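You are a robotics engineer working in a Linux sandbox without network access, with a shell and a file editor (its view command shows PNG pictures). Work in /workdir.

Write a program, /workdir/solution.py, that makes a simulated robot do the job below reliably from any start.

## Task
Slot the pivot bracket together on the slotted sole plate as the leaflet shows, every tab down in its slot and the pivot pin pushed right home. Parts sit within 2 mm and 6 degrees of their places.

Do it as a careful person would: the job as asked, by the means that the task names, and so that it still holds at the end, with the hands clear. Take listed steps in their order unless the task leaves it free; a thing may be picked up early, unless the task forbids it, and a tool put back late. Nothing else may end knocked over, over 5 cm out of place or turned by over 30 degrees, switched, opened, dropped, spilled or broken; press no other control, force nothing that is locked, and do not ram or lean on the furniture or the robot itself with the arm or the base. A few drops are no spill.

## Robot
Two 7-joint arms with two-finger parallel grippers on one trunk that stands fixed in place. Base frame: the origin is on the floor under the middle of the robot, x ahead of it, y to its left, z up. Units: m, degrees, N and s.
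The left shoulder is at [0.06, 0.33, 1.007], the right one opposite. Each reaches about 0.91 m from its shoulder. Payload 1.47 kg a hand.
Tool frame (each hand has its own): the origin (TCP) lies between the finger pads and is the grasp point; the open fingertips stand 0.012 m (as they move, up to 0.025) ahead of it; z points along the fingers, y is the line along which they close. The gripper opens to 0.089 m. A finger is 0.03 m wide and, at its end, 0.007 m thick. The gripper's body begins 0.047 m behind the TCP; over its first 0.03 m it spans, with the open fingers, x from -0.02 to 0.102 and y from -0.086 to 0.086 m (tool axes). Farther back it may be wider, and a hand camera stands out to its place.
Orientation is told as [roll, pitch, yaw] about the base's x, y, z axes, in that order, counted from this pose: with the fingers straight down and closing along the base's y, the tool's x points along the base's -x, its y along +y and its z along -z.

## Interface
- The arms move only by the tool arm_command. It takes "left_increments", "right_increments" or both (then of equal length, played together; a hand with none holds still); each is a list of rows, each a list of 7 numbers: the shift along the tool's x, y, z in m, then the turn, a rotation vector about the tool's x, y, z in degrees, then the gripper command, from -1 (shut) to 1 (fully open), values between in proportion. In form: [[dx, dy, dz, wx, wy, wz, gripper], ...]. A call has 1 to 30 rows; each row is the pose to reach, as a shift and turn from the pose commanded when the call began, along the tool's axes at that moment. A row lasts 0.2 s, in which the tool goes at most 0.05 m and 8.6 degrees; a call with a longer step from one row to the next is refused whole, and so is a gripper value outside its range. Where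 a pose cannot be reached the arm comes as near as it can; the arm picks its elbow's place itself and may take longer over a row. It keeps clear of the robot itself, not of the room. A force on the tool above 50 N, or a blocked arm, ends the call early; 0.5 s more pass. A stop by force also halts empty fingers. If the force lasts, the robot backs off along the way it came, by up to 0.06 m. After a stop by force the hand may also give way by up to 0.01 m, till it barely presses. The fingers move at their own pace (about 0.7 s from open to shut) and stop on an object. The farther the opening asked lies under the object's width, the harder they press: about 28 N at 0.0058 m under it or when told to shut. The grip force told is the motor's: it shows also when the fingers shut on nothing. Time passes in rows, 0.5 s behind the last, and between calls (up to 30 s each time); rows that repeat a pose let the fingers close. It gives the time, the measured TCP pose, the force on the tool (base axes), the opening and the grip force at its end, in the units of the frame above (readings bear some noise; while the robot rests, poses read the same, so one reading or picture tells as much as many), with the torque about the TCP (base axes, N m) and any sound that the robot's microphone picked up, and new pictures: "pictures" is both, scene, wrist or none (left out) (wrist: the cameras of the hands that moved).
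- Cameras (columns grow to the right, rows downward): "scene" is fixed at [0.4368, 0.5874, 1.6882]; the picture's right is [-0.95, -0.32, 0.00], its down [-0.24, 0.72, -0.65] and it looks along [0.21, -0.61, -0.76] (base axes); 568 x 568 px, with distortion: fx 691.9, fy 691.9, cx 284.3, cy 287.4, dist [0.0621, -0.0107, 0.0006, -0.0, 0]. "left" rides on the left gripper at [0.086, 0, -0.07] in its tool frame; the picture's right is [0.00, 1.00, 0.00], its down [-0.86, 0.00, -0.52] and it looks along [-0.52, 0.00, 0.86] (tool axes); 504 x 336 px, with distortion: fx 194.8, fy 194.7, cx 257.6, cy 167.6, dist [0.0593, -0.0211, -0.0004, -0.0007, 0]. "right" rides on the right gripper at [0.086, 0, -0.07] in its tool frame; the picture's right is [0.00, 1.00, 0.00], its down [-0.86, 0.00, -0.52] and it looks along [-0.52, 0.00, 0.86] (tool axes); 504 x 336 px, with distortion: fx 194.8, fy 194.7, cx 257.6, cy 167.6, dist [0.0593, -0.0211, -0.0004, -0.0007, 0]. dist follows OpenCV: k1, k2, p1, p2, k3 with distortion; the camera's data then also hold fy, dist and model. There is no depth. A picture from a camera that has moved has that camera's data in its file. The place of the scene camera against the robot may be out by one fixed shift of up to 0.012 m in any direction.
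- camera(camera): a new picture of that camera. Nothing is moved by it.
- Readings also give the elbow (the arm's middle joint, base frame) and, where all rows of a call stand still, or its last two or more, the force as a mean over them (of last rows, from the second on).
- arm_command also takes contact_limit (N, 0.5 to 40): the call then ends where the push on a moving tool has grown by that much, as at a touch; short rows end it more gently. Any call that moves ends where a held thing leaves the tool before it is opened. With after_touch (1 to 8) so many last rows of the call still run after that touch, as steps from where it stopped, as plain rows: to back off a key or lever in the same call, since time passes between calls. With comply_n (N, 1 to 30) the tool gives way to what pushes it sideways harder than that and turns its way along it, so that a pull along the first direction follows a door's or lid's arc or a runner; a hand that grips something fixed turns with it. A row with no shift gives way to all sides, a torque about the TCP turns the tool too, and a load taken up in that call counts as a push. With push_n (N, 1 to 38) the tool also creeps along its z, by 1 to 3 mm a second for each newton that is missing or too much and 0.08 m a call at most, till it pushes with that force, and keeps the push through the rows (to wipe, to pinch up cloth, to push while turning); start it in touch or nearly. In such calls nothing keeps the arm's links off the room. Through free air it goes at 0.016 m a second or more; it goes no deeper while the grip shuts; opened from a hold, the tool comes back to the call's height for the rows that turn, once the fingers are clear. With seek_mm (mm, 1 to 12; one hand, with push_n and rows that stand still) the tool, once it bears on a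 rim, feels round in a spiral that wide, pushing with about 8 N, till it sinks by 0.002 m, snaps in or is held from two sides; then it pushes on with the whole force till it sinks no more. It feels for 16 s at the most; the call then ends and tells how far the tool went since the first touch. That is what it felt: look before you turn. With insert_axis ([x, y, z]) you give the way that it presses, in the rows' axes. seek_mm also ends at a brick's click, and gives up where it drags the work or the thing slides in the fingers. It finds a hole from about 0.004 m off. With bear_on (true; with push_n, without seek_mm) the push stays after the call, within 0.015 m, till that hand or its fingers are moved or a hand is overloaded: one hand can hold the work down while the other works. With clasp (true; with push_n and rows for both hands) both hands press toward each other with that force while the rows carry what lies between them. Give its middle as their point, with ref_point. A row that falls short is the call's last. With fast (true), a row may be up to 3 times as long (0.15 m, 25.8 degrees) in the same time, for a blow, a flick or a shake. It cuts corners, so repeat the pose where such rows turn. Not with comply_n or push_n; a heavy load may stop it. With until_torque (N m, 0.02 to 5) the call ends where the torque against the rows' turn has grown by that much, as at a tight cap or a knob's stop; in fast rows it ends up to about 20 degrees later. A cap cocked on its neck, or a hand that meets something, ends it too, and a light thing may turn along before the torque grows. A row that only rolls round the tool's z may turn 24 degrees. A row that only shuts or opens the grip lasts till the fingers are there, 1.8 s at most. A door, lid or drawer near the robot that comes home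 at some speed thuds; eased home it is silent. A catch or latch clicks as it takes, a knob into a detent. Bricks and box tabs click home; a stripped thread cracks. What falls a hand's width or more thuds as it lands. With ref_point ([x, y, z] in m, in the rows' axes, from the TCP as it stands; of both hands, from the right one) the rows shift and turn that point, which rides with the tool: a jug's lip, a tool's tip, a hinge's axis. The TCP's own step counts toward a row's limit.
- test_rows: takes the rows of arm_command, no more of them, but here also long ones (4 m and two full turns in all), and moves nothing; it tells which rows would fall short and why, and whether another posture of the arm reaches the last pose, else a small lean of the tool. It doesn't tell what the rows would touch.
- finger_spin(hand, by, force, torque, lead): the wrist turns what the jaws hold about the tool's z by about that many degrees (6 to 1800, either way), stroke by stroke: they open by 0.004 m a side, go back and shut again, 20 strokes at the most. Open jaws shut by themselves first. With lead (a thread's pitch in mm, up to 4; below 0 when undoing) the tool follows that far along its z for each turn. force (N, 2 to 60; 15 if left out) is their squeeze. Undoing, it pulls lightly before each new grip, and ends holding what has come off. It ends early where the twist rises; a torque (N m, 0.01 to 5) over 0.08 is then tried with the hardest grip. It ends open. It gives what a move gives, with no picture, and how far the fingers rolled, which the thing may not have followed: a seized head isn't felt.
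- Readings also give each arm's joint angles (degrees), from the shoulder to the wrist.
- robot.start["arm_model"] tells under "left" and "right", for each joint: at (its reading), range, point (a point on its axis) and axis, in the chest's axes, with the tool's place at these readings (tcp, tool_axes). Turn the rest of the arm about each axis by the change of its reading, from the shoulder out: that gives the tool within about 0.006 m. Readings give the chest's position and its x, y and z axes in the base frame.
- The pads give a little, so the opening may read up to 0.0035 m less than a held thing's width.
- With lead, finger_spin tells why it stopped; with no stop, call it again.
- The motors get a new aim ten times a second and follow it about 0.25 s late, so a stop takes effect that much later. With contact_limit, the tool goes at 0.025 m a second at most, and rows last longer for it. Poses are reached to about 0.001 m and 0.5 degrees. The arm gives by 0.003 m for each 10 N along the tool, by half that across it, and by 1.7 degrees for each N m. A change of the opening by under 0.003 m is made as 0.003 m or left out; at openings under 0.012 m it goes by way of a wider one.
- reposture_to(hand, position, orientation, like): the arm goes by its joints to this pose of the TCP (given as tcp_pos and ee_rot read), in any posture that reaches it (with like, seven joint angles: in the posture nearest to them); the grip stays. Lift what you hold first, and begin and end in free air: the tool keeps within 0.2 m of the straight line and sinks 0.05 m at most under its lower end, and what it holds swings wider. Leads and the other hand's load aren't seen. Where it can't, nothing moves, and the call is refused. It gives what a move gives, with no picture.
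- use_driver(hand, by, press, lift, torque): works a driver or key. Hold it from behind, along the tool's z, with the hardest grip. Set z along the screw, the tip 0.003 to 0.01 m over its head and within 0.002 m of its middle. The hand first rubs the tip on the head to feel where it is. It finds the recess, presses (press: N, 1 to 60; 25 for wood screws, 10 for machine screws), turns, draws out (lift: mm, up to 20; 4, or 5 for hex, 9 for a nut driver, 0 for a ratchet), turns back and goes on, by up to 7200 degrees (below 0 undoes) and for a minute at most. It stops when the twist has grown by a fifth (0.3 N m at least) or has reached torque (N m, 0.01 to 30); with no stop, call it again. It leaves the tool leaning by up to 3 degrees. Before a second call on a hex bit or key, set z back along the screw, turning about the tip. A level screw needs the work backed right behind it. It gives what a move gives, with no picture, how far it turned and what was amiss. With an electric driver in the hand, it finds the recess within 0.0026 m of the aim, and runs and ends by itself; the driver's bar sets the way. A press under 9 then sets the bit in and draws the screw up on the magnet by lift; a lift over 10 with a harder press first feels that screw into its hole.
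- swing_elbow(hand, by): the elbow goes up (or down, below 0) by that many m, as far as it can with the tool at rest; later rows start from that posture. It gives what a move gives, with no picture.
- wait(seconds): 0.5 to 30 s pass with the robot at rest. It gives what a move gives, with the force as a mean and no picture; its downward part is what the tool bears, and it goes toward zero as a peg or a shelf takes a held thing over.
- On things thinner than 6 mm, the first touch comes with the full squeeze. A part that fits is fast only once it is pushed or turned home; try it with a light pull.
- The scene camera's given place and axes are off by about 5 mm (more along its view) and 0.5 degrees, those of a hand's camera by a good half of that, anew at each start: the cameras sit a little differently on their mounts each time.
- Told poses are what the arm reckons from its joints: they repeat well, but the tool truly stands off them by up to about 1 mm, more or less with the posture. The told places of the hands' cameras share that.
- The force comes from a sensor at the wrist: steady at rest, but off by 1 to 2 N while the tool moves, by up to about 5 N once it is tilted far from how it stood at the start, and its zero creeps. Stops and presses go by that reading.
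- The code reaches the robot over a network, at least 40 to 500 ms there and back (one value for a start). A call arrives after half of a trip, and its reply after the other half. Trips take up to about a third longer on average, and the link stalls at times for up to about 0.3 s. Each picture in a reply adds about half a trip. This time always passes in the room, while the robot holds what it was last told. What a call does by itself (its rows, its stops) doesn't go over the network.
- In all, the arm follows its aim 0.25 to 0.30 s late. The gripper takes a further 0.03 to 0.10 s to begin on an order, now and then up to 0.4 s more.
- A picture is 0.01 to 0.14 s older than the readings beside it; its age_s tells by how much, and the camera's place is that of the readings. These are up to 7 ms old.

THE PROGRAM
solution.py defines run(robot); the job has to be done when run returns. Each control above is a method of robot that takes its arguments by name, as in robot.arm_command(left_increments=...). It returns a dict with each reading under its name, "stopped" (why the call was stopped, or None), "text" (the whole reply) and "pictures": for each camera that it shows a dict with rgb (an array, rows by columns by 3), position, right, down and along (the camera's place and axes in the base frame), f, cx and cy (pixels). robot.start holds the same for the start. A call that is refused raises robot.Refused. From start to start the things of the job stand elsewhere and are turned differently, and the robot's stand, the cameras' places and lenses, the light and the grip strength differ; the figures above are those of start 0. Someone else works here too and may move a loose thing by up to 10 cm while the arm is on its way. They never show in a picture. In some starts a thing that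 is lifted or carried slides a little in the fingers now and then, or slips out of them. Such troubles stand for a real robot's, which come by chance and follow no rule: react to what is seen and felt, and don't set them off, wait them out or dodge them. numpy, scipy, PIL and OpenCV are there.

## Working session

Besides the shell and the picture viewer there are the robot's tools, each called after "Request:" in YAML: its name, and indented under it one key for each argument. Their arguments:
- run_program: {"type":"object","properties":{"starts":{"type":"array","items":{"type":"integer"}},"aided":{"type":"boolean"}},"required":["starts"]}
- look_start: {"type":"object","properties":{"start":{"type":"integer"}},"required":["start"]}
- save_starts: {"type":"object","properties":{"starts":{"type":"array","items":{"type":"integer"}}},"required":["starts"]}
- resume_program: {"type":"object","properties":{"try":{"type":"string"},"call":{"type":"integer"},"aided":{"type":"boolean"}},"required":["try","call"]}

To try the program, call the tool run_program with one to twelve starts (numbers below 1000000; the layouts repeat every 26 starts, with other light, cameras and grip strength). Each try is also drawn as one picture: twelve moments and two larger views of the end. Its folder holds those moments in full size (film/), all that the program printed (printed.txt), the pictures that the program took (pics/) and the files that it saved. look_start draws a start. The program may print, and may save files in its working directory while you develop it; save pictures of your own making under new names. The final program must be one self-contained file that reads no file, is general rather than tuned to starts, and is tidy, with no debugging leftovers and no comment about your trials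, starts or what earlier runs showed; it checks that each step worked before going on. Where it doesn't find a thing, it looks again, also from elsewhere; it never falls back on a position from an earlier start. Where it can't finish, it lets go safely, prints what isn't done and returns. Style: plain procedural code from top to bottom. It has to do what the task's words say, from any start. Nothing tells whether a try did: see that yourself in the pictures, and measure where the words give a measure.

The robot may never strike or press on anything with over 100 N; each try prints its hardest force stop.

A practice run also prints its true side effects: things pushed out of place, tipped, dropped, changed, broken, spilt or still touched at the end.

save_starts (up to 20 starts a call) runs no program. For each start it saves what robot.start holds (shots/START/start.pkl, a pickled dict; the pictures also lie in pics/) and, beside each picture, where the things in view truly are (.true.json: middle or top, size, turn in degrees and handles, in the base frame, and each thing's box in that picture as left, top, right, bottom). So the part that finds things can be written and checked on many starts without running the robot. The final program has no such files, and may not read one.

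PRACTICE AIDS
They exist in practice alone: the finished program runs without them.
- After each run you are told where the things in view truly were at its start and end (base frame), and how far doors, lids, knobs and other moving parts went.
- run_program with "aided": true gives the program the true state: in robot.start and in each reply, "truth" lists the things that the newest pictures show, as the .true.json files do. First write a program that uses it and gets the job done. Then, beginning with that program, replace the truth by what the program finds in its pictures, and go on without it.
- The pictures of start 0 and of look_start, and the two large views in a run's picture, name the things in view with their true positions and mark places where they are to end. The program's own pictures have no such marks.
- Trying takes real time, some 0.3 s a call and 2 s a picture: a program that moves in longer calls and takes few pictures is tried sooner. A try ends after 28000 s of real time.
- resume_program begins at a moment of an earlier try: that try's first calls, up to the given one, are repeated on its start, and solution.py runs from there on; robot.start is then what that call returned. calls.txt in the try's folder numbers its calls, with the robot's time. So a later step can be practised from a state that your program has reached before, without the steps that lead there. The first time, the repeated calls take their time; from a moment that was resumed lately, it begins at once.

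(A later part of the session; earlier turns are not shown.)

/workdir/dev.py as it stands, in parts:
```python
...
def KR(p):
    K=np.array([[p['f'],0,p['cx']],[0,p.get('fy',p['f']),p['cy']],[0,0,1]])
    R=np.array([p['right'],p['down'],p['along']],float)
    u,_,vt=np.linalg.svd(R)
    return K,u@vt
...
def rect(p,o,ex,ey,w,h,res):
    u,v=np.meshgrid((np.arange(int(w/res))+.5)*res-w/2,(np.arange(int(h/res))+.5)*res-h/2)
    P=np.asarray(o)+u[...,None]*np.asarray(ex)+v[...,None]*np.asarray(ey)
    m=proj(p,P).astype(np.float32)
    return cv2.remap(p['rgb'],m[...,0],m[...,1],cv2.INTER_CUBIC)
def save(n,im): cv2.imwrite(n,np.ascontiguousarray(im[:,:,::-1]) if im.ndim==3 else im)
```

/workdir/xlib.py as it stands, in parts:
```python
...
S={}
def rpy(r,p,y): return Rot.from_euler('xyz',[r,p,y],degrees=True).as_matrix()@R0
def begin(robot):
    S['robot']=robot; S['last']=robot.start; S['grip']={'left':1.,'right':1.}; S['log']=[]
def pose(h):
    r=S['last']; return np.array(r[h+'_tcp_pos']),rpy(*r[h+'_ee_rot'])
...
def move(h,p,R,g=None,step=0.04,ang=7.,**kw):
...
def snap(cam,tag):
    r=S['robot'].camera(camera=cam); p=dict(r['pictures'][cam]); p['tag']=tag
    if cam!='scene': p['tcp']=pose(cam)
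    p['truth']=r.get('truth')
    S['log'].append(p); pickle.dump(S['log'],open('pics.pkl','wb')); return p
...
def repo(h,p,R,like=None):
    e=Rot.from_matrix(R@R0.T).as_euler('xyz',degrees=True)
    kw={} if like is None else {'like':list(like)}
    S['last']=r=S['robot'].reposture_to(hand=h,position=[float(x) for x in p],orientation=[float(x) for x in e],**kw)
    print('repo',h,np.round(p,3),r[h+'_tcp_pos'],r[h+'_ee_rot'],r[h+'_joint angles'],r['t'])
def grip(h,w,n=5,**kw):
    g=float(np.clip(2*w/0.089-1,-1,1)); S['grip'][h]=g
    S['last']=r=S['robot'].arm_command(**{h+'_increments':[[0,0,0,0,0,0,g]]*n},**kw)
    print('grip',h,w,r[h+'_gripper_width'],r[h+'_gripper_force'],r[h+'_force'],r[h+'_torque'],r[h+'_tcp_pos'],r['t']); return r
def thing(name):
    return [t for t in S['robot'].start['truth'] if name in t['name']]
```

View /workdir/v/m.png

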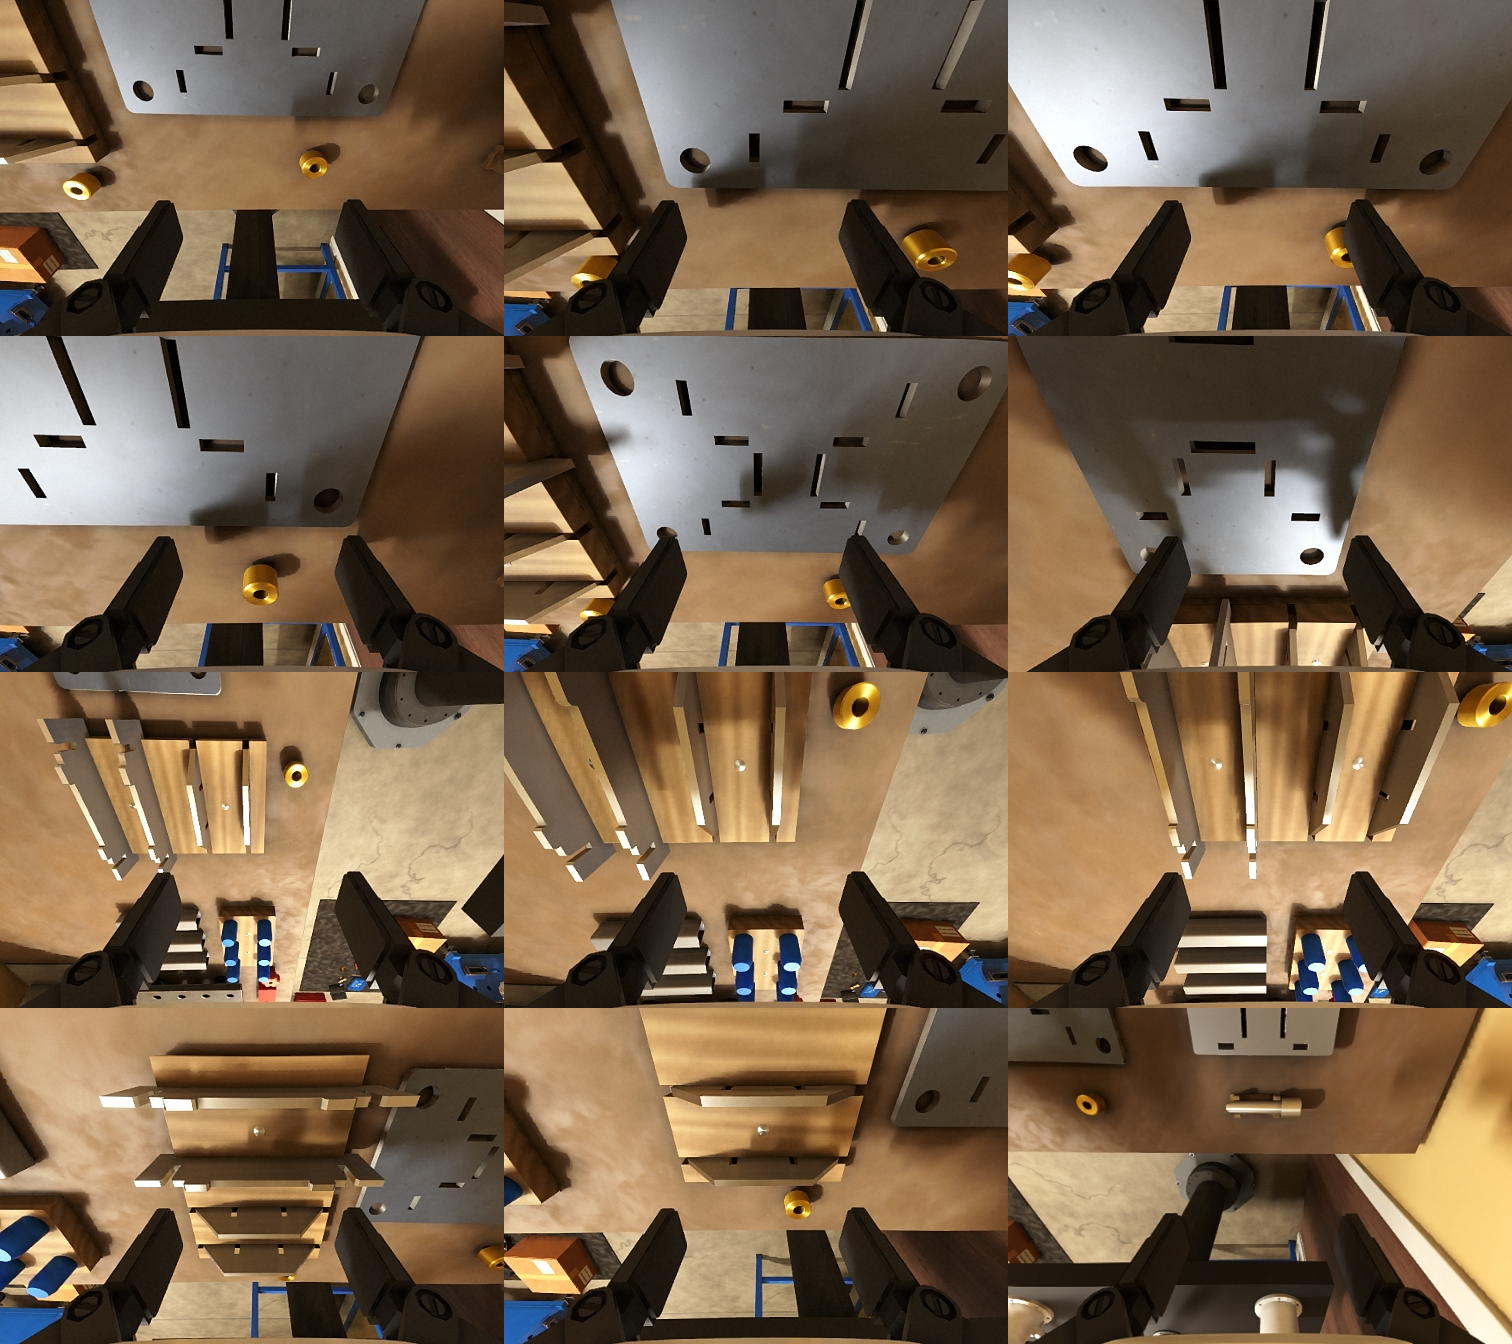

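```bash
cd /workdir; python3 - <<'E'
from dev import *
from scipy.spatial.transform import Rotation as Rot
np.set_printoptions(precision=2,suppress=True,linewidth=150)
L=pickle.load(open('runs/005_start18/pics.pkl','rb'))
for p in L[::2]:
    t,R=p['tcp']; K,C=KR(p)
    C0=np.array([[0,1,0],[-0.8556,0,-0.5176],[-0.5176,0,0.8556]])
    print(R.T@(p['position']-t)*1e3, Rot.from_matrix(C0.T@C@R).as_rotvec(degrees=True))
ims=[L[i]['rgb'] for i in (13,14,15,16,20,23)]
a=np.vstack([np.hstack(ims[i:i+3]) for i in (0,3)])
y=np.radians(-91); ex=np.array([np.cos(y),np.sin(y),0]); ey=np.array([np.sin(y),-np.cos(y),0])
b=rect(L[4],[0.7,-0.016,0.746],ex,ey,0.252,0.15,0.252/1512)
save('v/m.png',np.vstack([a,b[:,:1512] if b.shape[1]>=1512 else np.pad(b,((0,0),(0,1512-b.shape[1]),(0,0)))]))
E
```

```text
[ 86.63  -0.05 -70.46] [-0.04 -0.1   0.01]
[ 86.36   0.05 -70.3 ] [-0.07 -0.17  0.01]
[ 86.79  -0.64 -70.09] [-0.08 -0.1   0.04]
[ 85.7   -0.47 -70.3 ] [0.05 0.1  0.09]
[ 85.84  -0.85 -70.2 ] [-0.06 -0.    0.11]
[ 86.24  -1.19 -69.3 ] [-0.03  0.1   0.09]
[ 85.25   0.5  -70.1 ] [-0.07 -0.09 -0.04]
[ 85.63  -0.15 -70.15] [-0.04 -0.26  0.01]
[ 86.65  -0.7  -70.34] [ 0.16 -0.03  0.05]
[ 86.26  -0.82 -69.9 ] [ 0.08 -0.05  0.05]
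[ 86.26  -0.82 -69.9 ] [ 0.08 -0.05  0.04]
[ 86.26  -0.82 -69.9 ] [ 0.08 -0.05  0.04]
```

View /workdir/v/m.png

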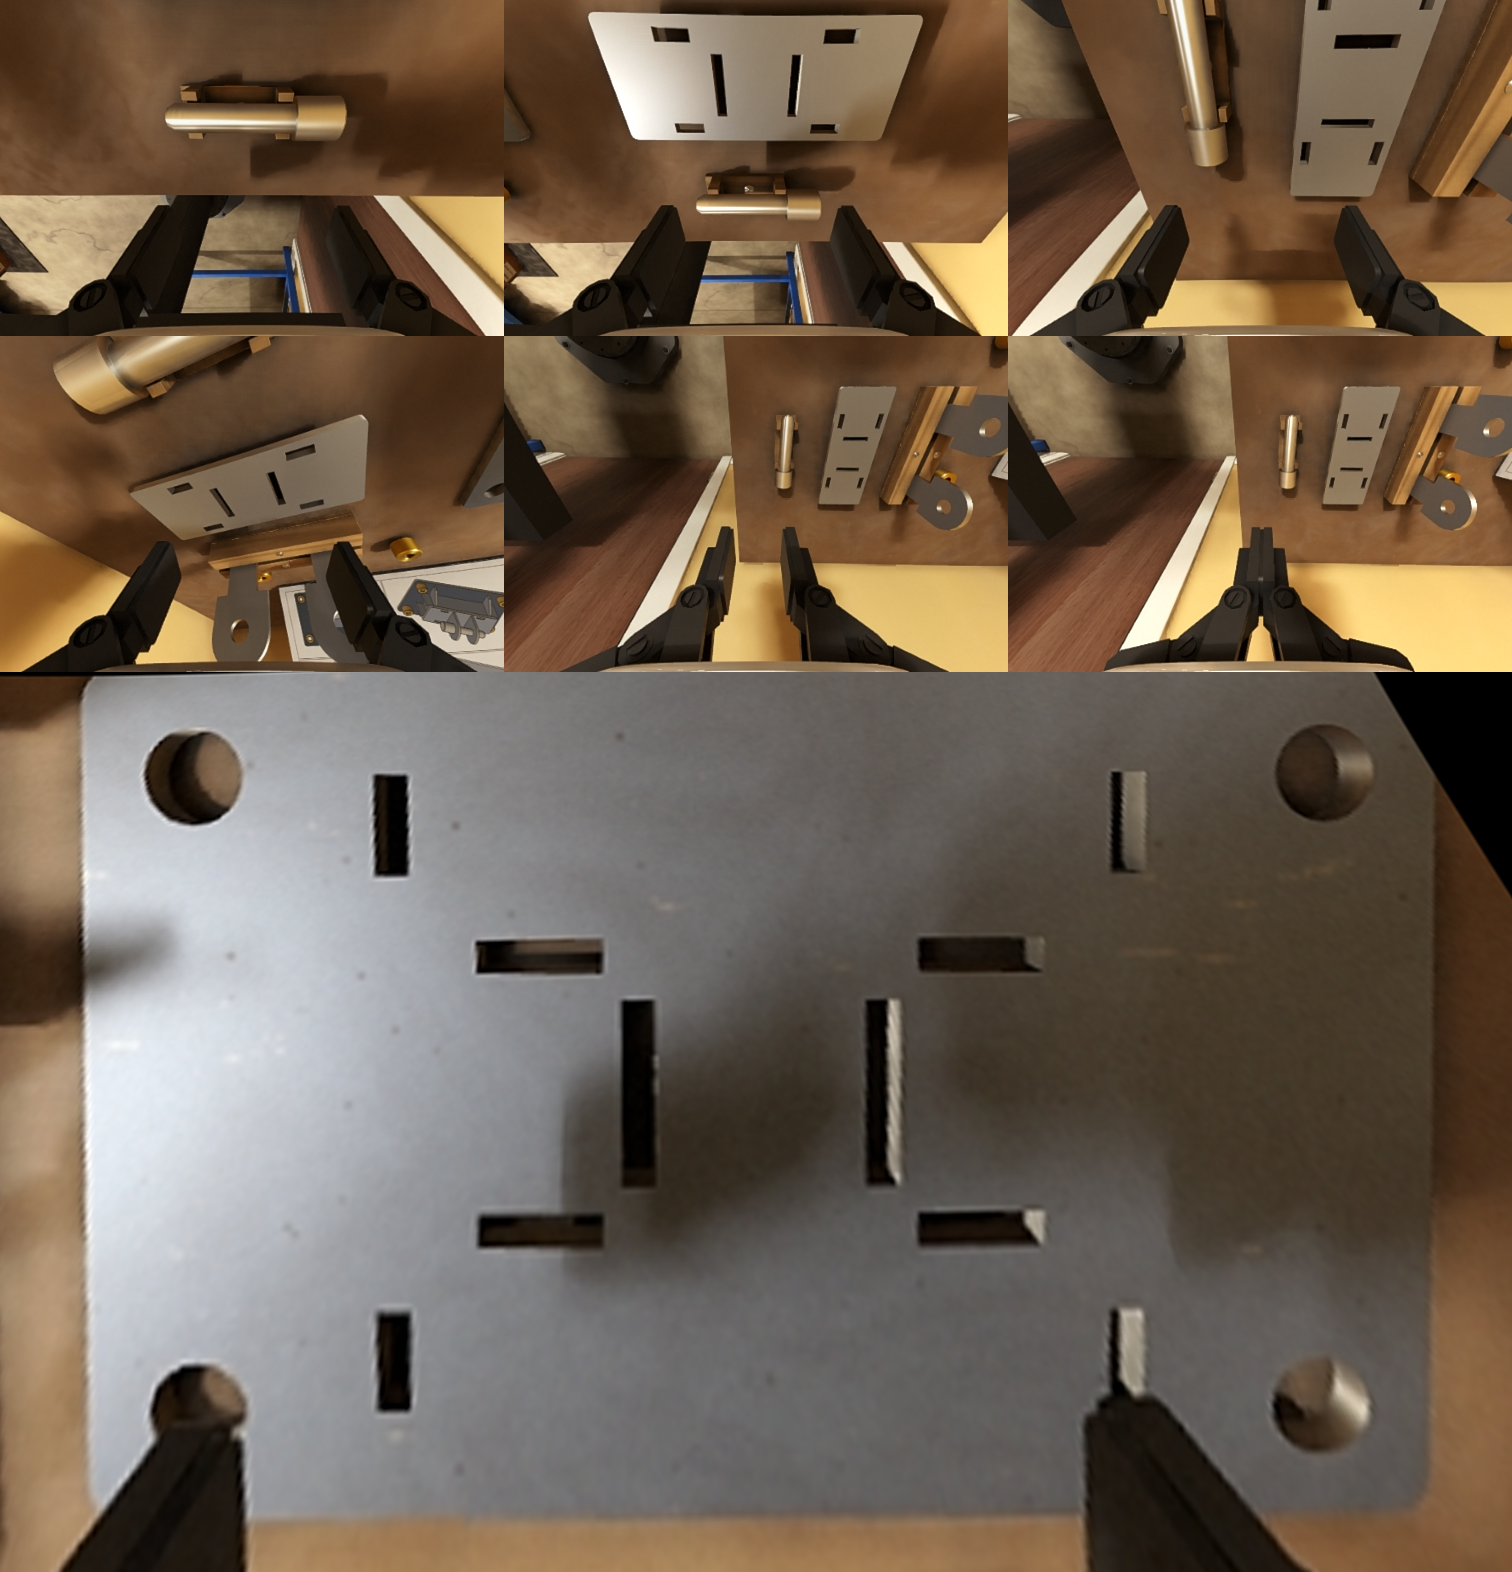

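```bash
cd /workdir; python3 - <<'E'
s=open('xlib.py').read()
s=s.replace("r=S['robot'].camera(camera=cam); p=dict(r['pictures'][cam]); p['tag']=tag\n    if cam!='scene': p['tcp']=pose(cam)",
"r=S['robot'].camera(camera=cam); p=dict(r['pictures'][cam]); p['tag']=tag; p['keys']=list(r); p['last']={k:v for k,v in S['last'].items() if k not in ('pictures','text','truth')}\n    if cam!='scene': p['tcp']=pose(cam)")
open('xlib.py','w').write(s)
E
cat xlib.py > solution.py; cat >> solution.py <<'E'
def show(h,tag,off=0.03,d=0.2,axis=1):
    robot=S['robot']; c=robot.start['pictures']['scene']; a=c['along']
    t=c['position']+a*d
    sh=np.array([0.06,0.33 if h=='left' else -0.33,1.007])
    opts=[]
    for k in range(12):
        z=np.cos(k*np.pi/6)*c['right']+np.sin(k*np.pi/6)*c['down']
        for sg in (1,-1):
            if axis==1: y=sg*a; R=np.array([np.cross(y,z),y,z]).T
            else: x=-a; R=np.array([x,np.cross(z,x),z]).T
            w=t-z*0.28
            opts.append((abs(np.linalg.norm(w-sh)-0.45)+0.3*z[2],k,sg,R))
    for _,k,sg,R in sorted(opts,key=lambda o:o[:3]):
        u,_,vt=np.linalg.svd(R); R=u@vt
        try: repo(h,t-R[:,2]*off,R)
        except robot.Refused as e: print('refused',str(e)[:80]); continue
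        S['last']=robot.wait(seconds=0.5); snap('scene',tag); snap(h,tag); return
def take(h,p,R,w0,tag,up=0.09,**kw):
    p=np.array(p); U=np.array([0,0,up]); hi=np.array([0.55,p[1],1.0])
    repo(h,hi,R); move(h,p+U,R,2*w0/0.089-1); snap(h,tag+' above'); move(h,p,R,step=0.01,contact_limit=10); move(h,p,R); snap(h,tag+' at')
    grip(h,0,2); snap(h,tag+' grip'); q,Q=pose(h); print(S['last'][h+'_force'])
    move(h,q+U,Q,step=0.01); S['last']=r=S['robot'].wait(seconds=1); print('weight',tag,r[h+'_mean force'],r[h+'_torque'],r[h+'_gripper_width']); snap(h,tag+' up')
    move(h,hi,Q); like=S['last'][h+'_joint angles']
    show(h,tag,**kw)
    repo(h,hi,Q,like); move(h,q+U,Q); move(h,q+U*0.3,Q); move(h,q+U*0.3,Q); move(h,q,Q,step=0.005,contact_limit=10); grip(h,w0); move(h,q+U,Q); move(h,hi,Q)
def run(robot):
    begin(robot)
    if robot.start['pictures']['scene']['position'][1]>0:
        y=thing('long rib')[0]['centre'][1]
        take('left',[0.71,y,0.795],rpy(0,0,90),0.025,'long')
        take('left',[0.61,y,0.80],rpy(0,0,90),0.025,'cross')
        take('left',[0.604,0.077,0.775],rpy(0,0,180),0.05,'boss',d=0.12,axis=0)
    else:
        y=thing('deck')[0]['centre'][1]
        take('right',[0.765,y-0.043,0.85],rpy(0,0,-90),0.03,'cheek',off=0.05)
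        take('right',[0.584,y,0.78],rpy(0,0,-90),0.04,'pin',axis=1)
        take('right',[0.67,y,0.778],rpy(0,0,-90),0.08,'deck',axis=0)
E
```

```text
(no output)
```

Request:
run_program:
  starts: [21,11]
  aided: true

```text
start 21: the program ran to its end; ended at 100 s after 72 calls; force stops 0; side effects: none; picture: runs/006_start21/film.png
truly, at the start (base frame, m): slotted sole plate middle [0.654, -0.064, 0.743], turned 10.0 degrees; long rib middle [0.71, 0.195, 0.771], turned -90.0 degrees; sloped cross rib middle [0.61, 0.195, 0.769], turned -90.0 degrees; round-topped cheek plate middle [0.765, -0.247, 0.799], turned -90.0 degrees; long rib middle [0.76, 0.195, 0.771], turned -90.0 degrees; sloped cross rib middle [0.66, 0.195, 0.769], turned -90.0 degrees; round-topped cheek plate middle [0.765, -0.333, 0.799], turned -90.0 degrees; narrow deck plate middle [0.67, -0.29, 0.765], turned -90.0 degrees; threaded weld boss middle [0.839, -0.216, 0.75], turned 10.0 degrees; threaded weld boss middle [0.697, 0.083, 0.75], turned -176.0 degrees; threaded weld boss middle [0.832, -0.074, 0.75], turned 35.0 degrees; threaded weld boss middle [0.604, 0.077, 0.75], turned -3.0 degrees; pivot pin middle [0.584, -0.29, 0.764], turned 0.0 degrees; blue stop pin middle [0.587, 0.404, 0.768], turned -90.0 degrees
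truly, at the end (base frame, m): slotted sole plate middle [0.654, -0.064, 0.743], turned 10.0 degrees; long rib middle [0.71, 0.195, 0.771], turned -90.0 degrees; sloped cross rib middle [0.61, 0.195, 0.769], turned -90.0 degrees; round-topped cheek plate middle [0.765, -0.247, 0.799], turned -90.0 degrees; long rib middle [0.76, 0.195, 0.771], turned -90.0 degrees; sloped cross rib middle [0.66, 0.195, 0.769], turned -90.0 degrees; round-topped cheek plate middle [0.765, -0.333, 0.799], turned -90.0 degrees; narrow deck plate middle [0.67, -0.29, 0.765], turned -90.0 degrees; threaded weld boss middle [0.839, -0.216, 0.75], turned 10.0 degrees; threaded weld boss middle [0.697, 0.083, 0.75], turned -176.0 degrees; threaded weld boss middle [0.832, -0.074, 0.75], turned 35.0 degrees; threaded weld boss middle [0.605, 0.077, 0.75], turned -3.0 degrees; pivot pin middle [0.584, -0.29, 0.764], turned 0.0 degrees; blue stop pin middle [0.587, 0.404, 0.768], turned -90.0 degrees; blue stop pin middle [0.643, 0.404, 0.768], turned -90.0 degrees; blue stop pin middle [0.587, 0.46, 0.768], turned -90.0 degrees
0.195 1.   ] err mm [-0.3 -0.4 -0.8] deg [0.  0.  0.2] F [-0.3, 0.3, -0.2] w 0.0248 None [21.8, 6.4, -6.6, 104.1, 0.5, 69.7, -74.7] t 66.3
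repo left [0.55  0.077 1.   ] [0.55, 0.077, 0.9999] [0.1, 0.0, -179.8] [44.5, 15.6, -20.0, 92.9, 5.6, 72.4, 23.7] 69.2
move left [0.604 0.077 0.865] err mm [0.4 0.  0.1] deg [ 0.1  0.3 -0.3] F [-0.2, 0.3, 0.2] w 0.0499 None [41.0, 32.4, -20.0, 91.5, 12.4, 58.6, 17.0] t 70.7
move left [0.604 0.077 0.775] err mm [ 0.   0.  -0.3] deg [-0.1 -0.3  0.2] F [0.0, 0.1, 0.0] w 0.0499 None [39.4, 39.8, -17.3, 95.5, 15.1, 46.6, 15.7] t 75.1
move left [0.604 0.077 0.775] err mm [ 0.2 -0.1  0.5] deg [-0.1 -0.3  0.2] F [0.0, 0.3, 0.1] w 0.0499 None [39.5, 39.7, -17.3, 95.5, 15.1, 46.8, 15.7] t 75.9
grip left 0 0.024 25.4 [0.0, 0.3, 0.1] [-0.05, 0.03, 0.01] [0.6042, 0.0764, 0.7752] 77.5
[0.0, 0.3, 0.1]
move left [0.6042 0.0764 0.8652] err mm [-0.1  0.4  0.1] deg [0. 0. 0.] F [0.2, 0.3, -0.6] w 0.024 None [40.3, 31.9, -18.9, 92.0, 11.4, 57.9, 17.8] t 80.1
weight boss [0.23, 0.37, -0.55] [-0.06, 0.03, 0.0] 0.024
move left [0.55  0.077 1.   ] err mm [-0.9  0.3  0.1] deg [ 0.1 -0.   0. ] F [0.3, 0.3, -0.8] w 0.024 None [44.3, 15.4, -19.5, 92.9, 5.1, 72.6, 23.7] t 83.3
repo left [0.397 0.46  1.307] [0.396, 0.4598, 1.3077] [60.0, 36.2, -66.4] [-4.0, -53.8, 0.0, 132.8, -46.9, 51.2, 101.2] 85.8
repo left [0.55  0.077 1.   ] [0.5504, 0.0764, 0.9997] [-0.1, 0.1, 179.8] [42.2, 15.5, -17.1, 92.8, 4.6, 72.4, 24.1] 89.6
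move left [0.6042 0.0764 0.8652] err mm [-0.5  1.2 -0.5] deg [-0.1 -0.1  0.2] F [0.0, 0.3, -0.7] w 0.024 None [37.2, 31.3, -15.0, 92.5, 9.0, 57.3, 19.3] t 91.2
move left [0.6042 0.0764 0.8022] err mm [ 0.1 -0.5  1.1] deg [ 0.2 -0.1 -0.3] F [0.2, 0.2, -0.3] w 0.024 None [36.5, 36.7, -13.7, 94.5, 10.0, 50.0, 18.4] t 92.3
move left [0.6042 0.0764 0.8022] err mm [ 0.1 -0.1 -0.5] deg [0.  0.5 0.2] F [0.0, 0.2, -0.4] w 0.024 None [36.2, 37.0, -13.5, 94.1, 10.4, 50.6, 18.6] t 93.1
move left [0.6042 0.0764 0.7752] err mm [0.5 0.9 0. ] deg [-0.2 -0.3  0.2] F [-0.1, 0.5, 0.2] w 0.024 None [37.3, 39.4, -14.7, 95.4, 12.6, 46.5, 17.1] t 95.0
grip left 0.05 0.0499 0.0 [0.0, 0.3, 0.0] [-0.06, 0.02, 0.01] [0.6046, 0.0773, 0.7752] 96.8
move left [0.6042 0.0764 0.8652] err mm [-0.1 -0.7  0.7] deg [ 0.2 -0.1  0.1] F [-0.1, 0.3, 0.2] w 0.0499 None [38.2, 31.6, -16.1, 92.0, 9.3, 57.8, 19.3] t 98.1
move left [0.55  0.077 1.   ] err mm [-0.9 -0.1 -1. ] deg [ 0.2 -0.1  0.1] F [-0.1, 0.3, -0.5] w 0.0499 None [41.8, 15.2, -16.5, 93.1, 4.0, 72.3, 24.5] t 99.5

start 11: the program ran to its end; ended at 110 s after 72 calls; force stops 0; side effects: none; picture: runs/006_start11/film.png
truly, at the start (base frame, m): slotted sole plate middle [0.728, -0.058, 0.743], turned -73.0 degrees; long rib middle [0.71, 0.195, 0.771], turned -90.0 degrees; sloped cross rib middle [0.61, 0.195, 0.769], turned -90.0 degrees; round-topped cheek plate middle [0.765, -0.247, 0.799], turned -90.0 degrees; long rib middle [0.76, 0.195, 0.771], turned -90.0 degrees; sloped cross rib middle [0.66, 0.195, 0.769], turned -90.0 degrees; round-topped cheek plate middle [0.765, -0.333, 0.799], turned -90.0 degrees; narrow deck plate middle [0.67, -0.29, 0.765], turned -90.0 degrees; threaded weld boss middle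 [0.725, 0.305, 0.75], turned -107.0 degrees; threaded weld boss middle [0.554, -0.093, 0.75], turned -62.0 degrees; threaded weld boss middle [0.564, -0.205, 0.75], turned 36.0 degrees; threaded weld boss middle [0.596, -0.411, 0.75], turned 116.0 degrees; pivot pin middle [0.584, -0.29, 0.764], turned 0.0 degrees; blue stop pin middle [0.587, 0.404, 0.768], turned -90.0 degrees; blue stop pin middle [0.643, 0.404, 0.768], turned -90.0 degrees; blue stop pin middle [0.587, 0.46, 0.768], turned -90.0 degrees
truly, at the end (base frame, m): slotted sole plate middle [0.728, -0.058, 0.743], turned -73.0 degrees; long rib middle [0.71, 0.195, 0.771], turned -90.0 degrees; sloped cross rib middle [0.61, 0.195, 0.769], turned -90.0 degrees; round-topped cheek plate middle [0.765, -0.247, 0.799], turned -90.0 degrees; long rib middle [0.76, 0.195, 0.771], turned -90.0 degrees; sloped cross rib middle [0.66, 0.195, 0.769], turned -90.0 degrees; round-topped cheek plate middle [0.765, -0.333, 0.799], turned -90.0 degrees; narrow deck plate middle [0.671, -0.294, 0.765], turned -90.0 degrees; threaded weld boss middle [0.725, 0.305, 0.75], turned -107.0 degrees; threaded weld boss middle [0.554, -0.093, 0.75], turned -62.0 degrees; threaded weld boss middle [0.564, -0.205, 0.75], turned 36.0 degrees; threaded weld boss middle [0.596, -0.411, 0.75], turned 116.0 degrees; pivot pin middle [0.584, -0.29, 0.764], turned 0.0 degrees; blue stop pin middle [0.587, 0.404, 0.768], turned -90.0 degrees; blue stop pin middle [0.643, 0.404, 0.768], turned -90.0 degrees; blue stop pin middle [0.587, 0.46, 0.768], turned -90.0 degrees
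1  0.2 -0.3] F [-0.2, 0.1, 0.0] w 0.04 None [3.8, 3.2, 0.9, 107.4, 0.0, 69.5, -85.0] t 73.9
repo right [ 0.55 -0.29  1.  ] [0.5507, -0.2901, 1.0012] [-0.2, 0.1, -90.3] [3.8, 3.3, 0.8, 107.4, 0.0, 69.5, -85.1] 74.8
move right [ 0.67  -0.29   0.868] err mm [-0.1  0.9 -1. ] deg [-0.1 -0.   0.2] F [-0.3, -0.1, 0.6] w 0.08 None [3.2, 32.7, 0.8, 88.6, -0.7, 58.8, -85.9] t 76.5
move right [ 0.67  -0.29   0.778] err mm [ 0.7 -0.4  0.7] deg [-0.2 -0.1  0.2] F [0.0, 0.3, 0.3] w 0.08 None [2.8, 40.2, 1.1, 91.8, -1.2, 47.9, -85.7] t 80.8
move right [ 0.67  -0.29   0.778] err mm [-0.2  0.4 -0.3] deg [-0.1 -0.1  0.2] F [-0.3, -0.2, 0.8] w 0.08 None [2.9, 40.2, 1.1, 92.1, -1.2, 47.7, -85.6] t 81.8
grip right 0 0.06 19.7 [-2.2, -0.2, 3.9] [-0.03, -0.08, -0.03] [0.6703, -0.29, 0.7786] 83.3
[-2.2, -0.2, 3.9]
move right [ 0.6703 -0.29    0.8686] err mm [-0.8  0.2 -0.3] deg [-0.  -0.  -0.1] F [0.0, 0.0, -3.3] w 0.06 None [2.2, 32.6, 1.9, 88.5, -0.9, 59.1, -85.5] t 86.0
weight deck [-0.05, -0.09, -3.39] [0.02, -0.01, 0.0] 0.06
move right [ 0.55 -0.29  1.  ] err mm [-0.8 -0.7 -1.9] deg [ 0.  -0.3  0.4] F [-0.2, 0.3, -3.1] w 0.06 None [1.7, 2.8, 2.9, 108.5, 0.2, 68.5, -85.7] t 90.1
repo right [ 0.472 -0.232  1.555] [0.4718, -0.2318, 1.5541] [-149.1, 73.8, 34.4] [-22.1, -37.9, 25.4, 110.3, 31.4, 0.4, -7.1] 93.3
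repo right [ 0.55 -0.29  1.  ] [0.5503, -0.2895, 1.0001] [-0.2, 0.4, -90.5] [0.8, 3.2, 3.8, 107.6, 0.2, 69.3, -85.0] 98.5
move right [ 0.6703 -0.29    0.8686] err mm [ 0.9 -0.6  1. ] deg [-0.  -0.1  0.3] F [0.6, 0.0, -2.7] w 0.06 None [0.9, 32.9, 3.4, 87.9, -1.8, 59.3, -85.4] t 100.1
move right [ 0.6703 -0.29    0.8056] err mm [-0.8  0.7 -0.2] deg [-0.  -0.1  0.2] F [0.3, 0.2, -2.7] w 0.06 None [0.9, 37.6, 3.5, 91.3, -2.4, 51.2, -84.9] t 101.1
move right [ 0.6703 -0.29    0.8056] err mm [ 0.3 -0.1 -0.6] deg [ 0.   0.1 -0.2] F [-0.1, 0.1, -3.3] w 0.06 None [0.9, 37.9, 3.4, 90.9, -2.3, 51.5, -84.5] t 101.9
move right [ 0.6703 -0.29    0.7786] err mm [ 0.8 -0.4  4.2] deg [-0.1 -0.1 -0.2] F [-1.2, -0.8, 3.2] w 0.06 None [0.9, 40.0, 3.4, 91.4, -2.6, 48.8, -84.4] t 103.7
grip right 0.08 0.08 0.1 [0.0, 0.1, 0.3] [-0.02, -0.01, 0.0] [0.6709, -0.2903, 0.7828] 106.3
move right [ 0.6703 -0.29    0.8686] err mm [-1.1  0.1 -4.5] deg [-0.1  0.1  0.3] F [-0.1, 0.3, 0.2] w 0.0795 None [0.4, 32.9, 4.2, 88.7, -2.4, 58.7, -84.9] t 107.5
move right [ 0.55 -0.29  1.  ] err mm [-0.6 -0.1 -0.8] deg [-0.  -0.2 -0.2] F [-0.3, 0.1, 0.2] w 0.08 None [-0.7, 2.9, 5.4, 108.2, 0.0, 68.8, -84.9] t 109.9
```

```bash
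cd /workdir; grep -hE "^weight|^grip .* 0 " runs/006_start*/printed.txt; python3 - <<'E'
from dev import *
L=pickle.load(open('runs/006_start21/pics.pkl','rb'))+pickle.load(open('runs/006_start11/pics.pkl','rb'))
print(L[0]['keys'])
ims=[p['rgb'] for p in L if 'tcp' not in p]
save('v/m.png',np.vstack([np.hstack(ims[i:i+3]) for i in (0,3)]))
ims=[p['rgb'] for p in L if p['tag'].endswith(' up')]
save('v/m2.png',np.vstack([np.hstack(ims[i:i+3]) for i in (0,3)]))
E
```

```text
grip right 0 0.0049 19.2 [-0.9, 0.6, 3.0] [-0.02, 0.09, -0.01] [0.7654, -0.333, 0.8502] 15.9
weight cheek [-0.04, 0.32, -1.07] [-0.03, -0.01, 0.0] 0.0049
grip right 0 0.0261 20.3 [2.5, 0.3, 0.3] [0.03, -0.03, 0.05] [0.5847, -0.2897, 0.7804] 53.1
weight pin [-0.24, -0.03, 0.51] [0.01, -0.03, -0.01] 0.0
grip right 0 0.06 19.7 [-2.2, -0.2, 3.9] [-0.03, -0.08, -0.03] [0.6703, -0.29, 0.7786] 83.3
weight deck [-0.05, -0.09, -3.39] [0.02, -0.01, 0.0] 0.06
grip left 0 0.0048 24.1 [0.8, 0.1, 0.0] [-0.01, -0.03, 0.01] [0.7099, 0.1949, 0.7949] 10.8
weight long [0.11, 0.13, -2.51] [-0.02, 0.02, -0.01] 0.0048
grip left 0 0.0048 23.7 [0.5, 0.2, 0.1] [-0.05, -0.03, 0.01] [0.61, 0.195, 0.7999] 44.4
weight cross [-0.02, 0.12, -1.48] [-0.02, 0.0, 0.0] 0.0048
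grip left 0 0.024 25.4 [0.0, 0.3, 0.1] [-0.05, 0.03, 0.01] [0.6042, 0.0764, 0.7752] 77.5
weight boss [0.23, 0.37, -0.55] [-0.06, 0.03, 0.0] 0.024
['stopped', 'text', 'taken', 'truth', 'pictures']
```

View /workdir/v/m.png

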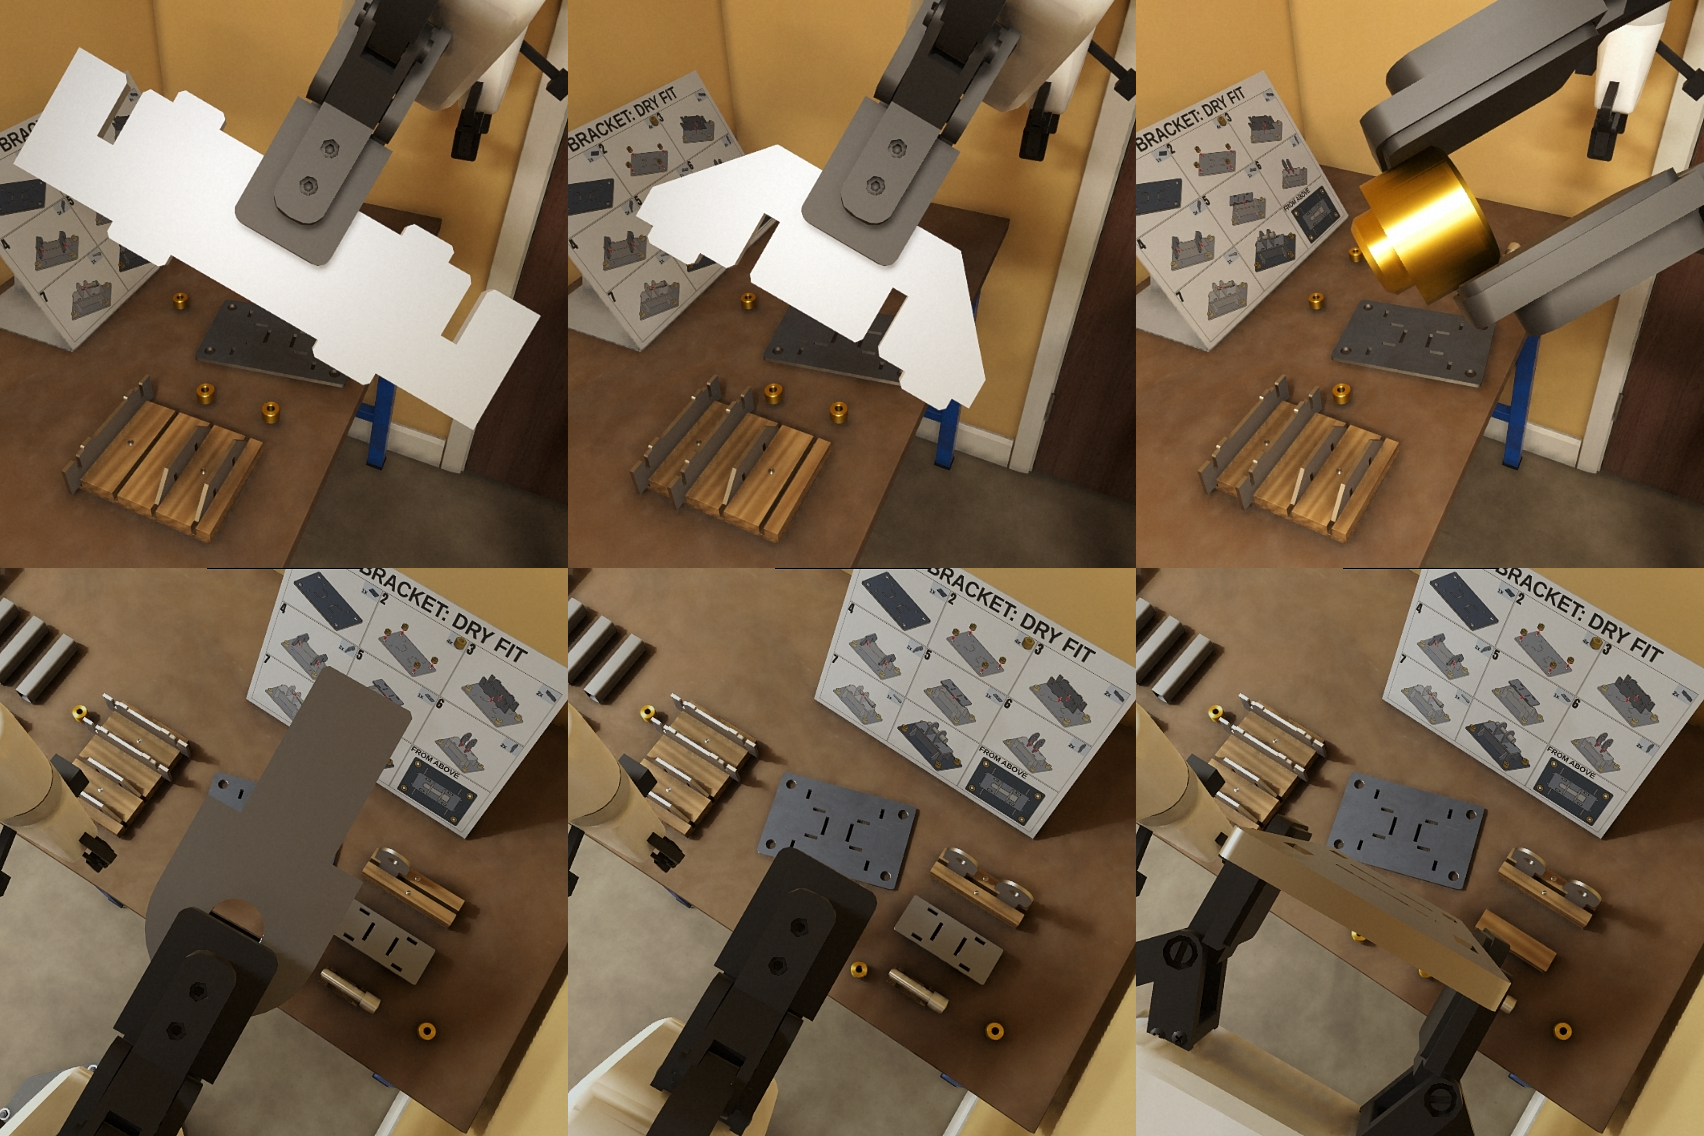

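View /workdir/v/m2.png

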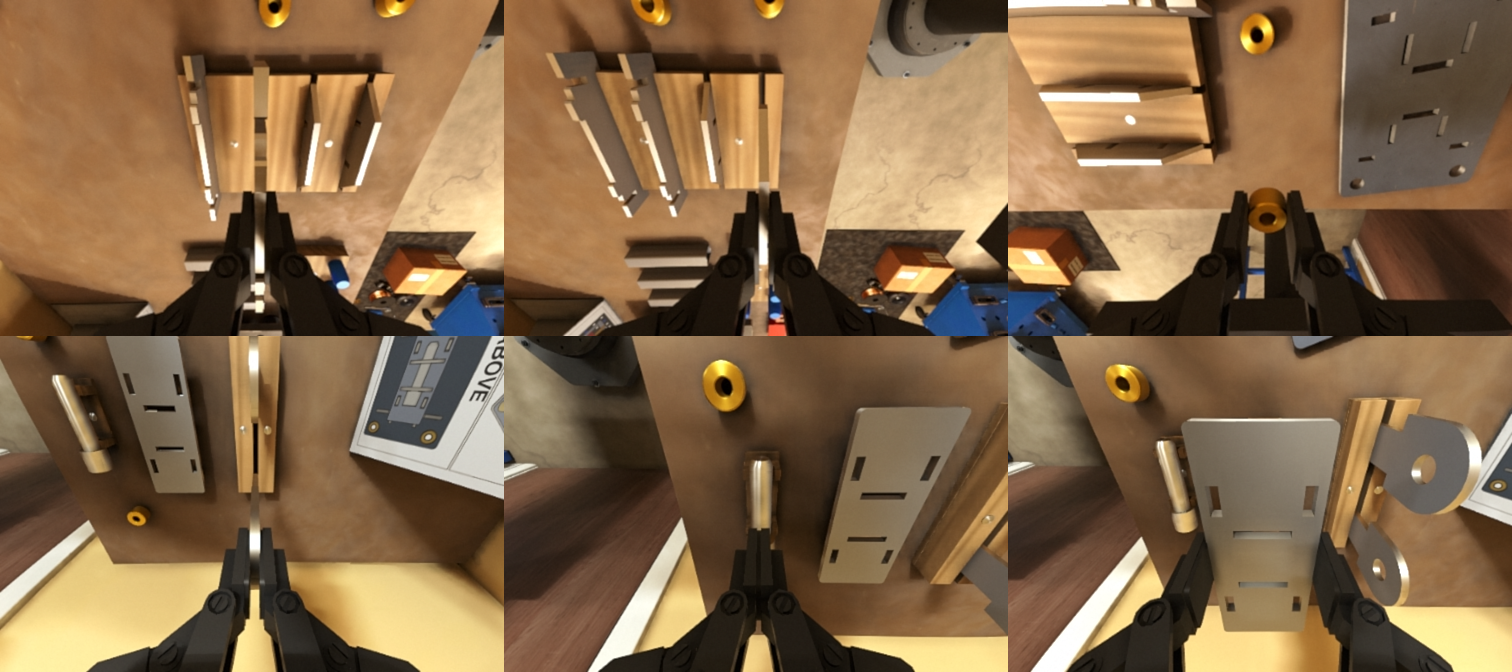

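```bash
cd /workdir; python3 - <<'E'
from dev import *
from xlib import rpy
A=pickle.load(open('runs/006_start21/pics.pkl','rb')); B=pickle.load(open('runs/006_start11/pics.pkl','rb'))
def side(p,h,zc,w,hh,res,axis=0,yo=0.0025):
    t=np.array(p['last'][h+'_tcp_pos']); R=rpy(*p['last'][h+'_ee_rot'])
    n=R[:,1-axis]; s=np.sign((p['position']-t)@n)
    return rect(p,t+R[:,2]*zc+n*s*yo,R[:,axis],R[:,2],w,hh,res)
sa=[p for p in A if 'tcp' not in p]; sb=[p for p in B if 'tcp' not in p]
res=1e-4
a=side(sa[0],'left',0.024,0.18,0.062,res); b=side(sa[1],'left',0.033,0.13,0.056,res); c=side(sa[2],'left',0.025,0.05,0.056,res,1,0)
d=side(sb[0],'right',0.051,0.062,0.12,res).transpose(1,0,2)
for nm,im in (('long',a),('cross',b)):
    m=(im.min(2)>170).astype(np.uint8); cs,_=cv2.findContours(m,cv2.RETR_EXTERNAL,cv2.CHAIN_APPROX_NONE); cc=max(cs,key=cv2.contourArea)
    P=cv2.approxPolyDP(cc,3.5,True)[:,0].astype(float); W=np.ptp(cc[:,0,0]); sc=(160 if nm=='long' else 116)/W
    P[:,0]-=(cc[:,0,0].min()+cc[:,0,0].max())/2; P[:,1]=cc[:,0,1].max()-P[:,1]; print(nm,sc,(P*sc).round(1).tolist())
def pad(im,w): return np.pad(im,((0,0),(0,max(0,w-im.shape[1])),(0,0)))[:,:w]
save('v/m.png',np.vstack([pad(a,1800),pad(np.hstack([b,c]),1800),pad(d,1800)]))
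E
```

```text
long 0.09667673716012085 [[-80.0, 47.2], [-80.0, 6.0], [-50.0, 5.6], [-49.9, 2.0], [-48.6, 0.7], [-31.2, 0.4], [-29.4, 2.0], [-29.1, 5.6], [23.7, 5.2], [24.1, 4.7], [24.0, 1.9], [26.1, 0.0], [43.0, 0.0], [44.6, 1.5], [45.0, 5.1], [79.5, 5.0], [79.9, 45.8], [63.9, 45.8], [62.5, 44.1], [62.3, 25.3], [56.7, 25.1], [56.3, 25.8], [56.6, 43.9], [55.1, 46.0], [47.4, 46.1], [47.1, 50.0], [30.9, 50.0], [30.7, 46.7], [30.1, 46.3], [15.3, 46.3], [14.8, 26.1], [13.6, 24.9], [12.8, 25.2], [10.4, 24.6], [-13.6, 24.7], [-17.3, 25.7], [-19.4, 28.7], [-19.4, 46.8], [-35.2, 47.0], [-35.3, 50.0], [-51.9, 50.0], [-52.3, 47.0], [-60.1, 47.0], [-61.4, 45.1], [-61.5, 26.5], [-67.3, 26.3], [-67.4, 45.3], [-68.9, 47.2]]
cross 0.09923011120615911 [[-58.0, 23.7], [-58.0, 1.3], [-56.6, 0.1], [-43.3, 0.1], [-41.4, 1.7], [-41.2, 5.4], [-31.6, 5.4], [-30.0, 7.4], [-30.1, 25.4], [-30.0, 26.6], [-24.1, 26.5], [-24.1, 7.4], [-22.5, 5.4], [16.0, 5.4], [17.6, 7.6], [17.9, 26.7], [23.5, 26.4], [23.3, 7.8], [25.2, 5.4], [34.4, 5.2], [34.8, 4.8], [34.8, 1.8], [36.6, 0.0], [50.0, 0.0], [51.6, 1.6], [51.7, 5.2], [57.9, 5.5], [57.9, 15.9], [33.4, 44.6], [14.7, 44.6], [14.5, 32.2], [13.3, 31.2], [12.8, 31.5], [9.8, 30.5], [-17.2, 31.1], [-19.1, 32.2], [-20.6, 34.4], [-20.6, 44.6], [-39.8, 44.6]]
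```

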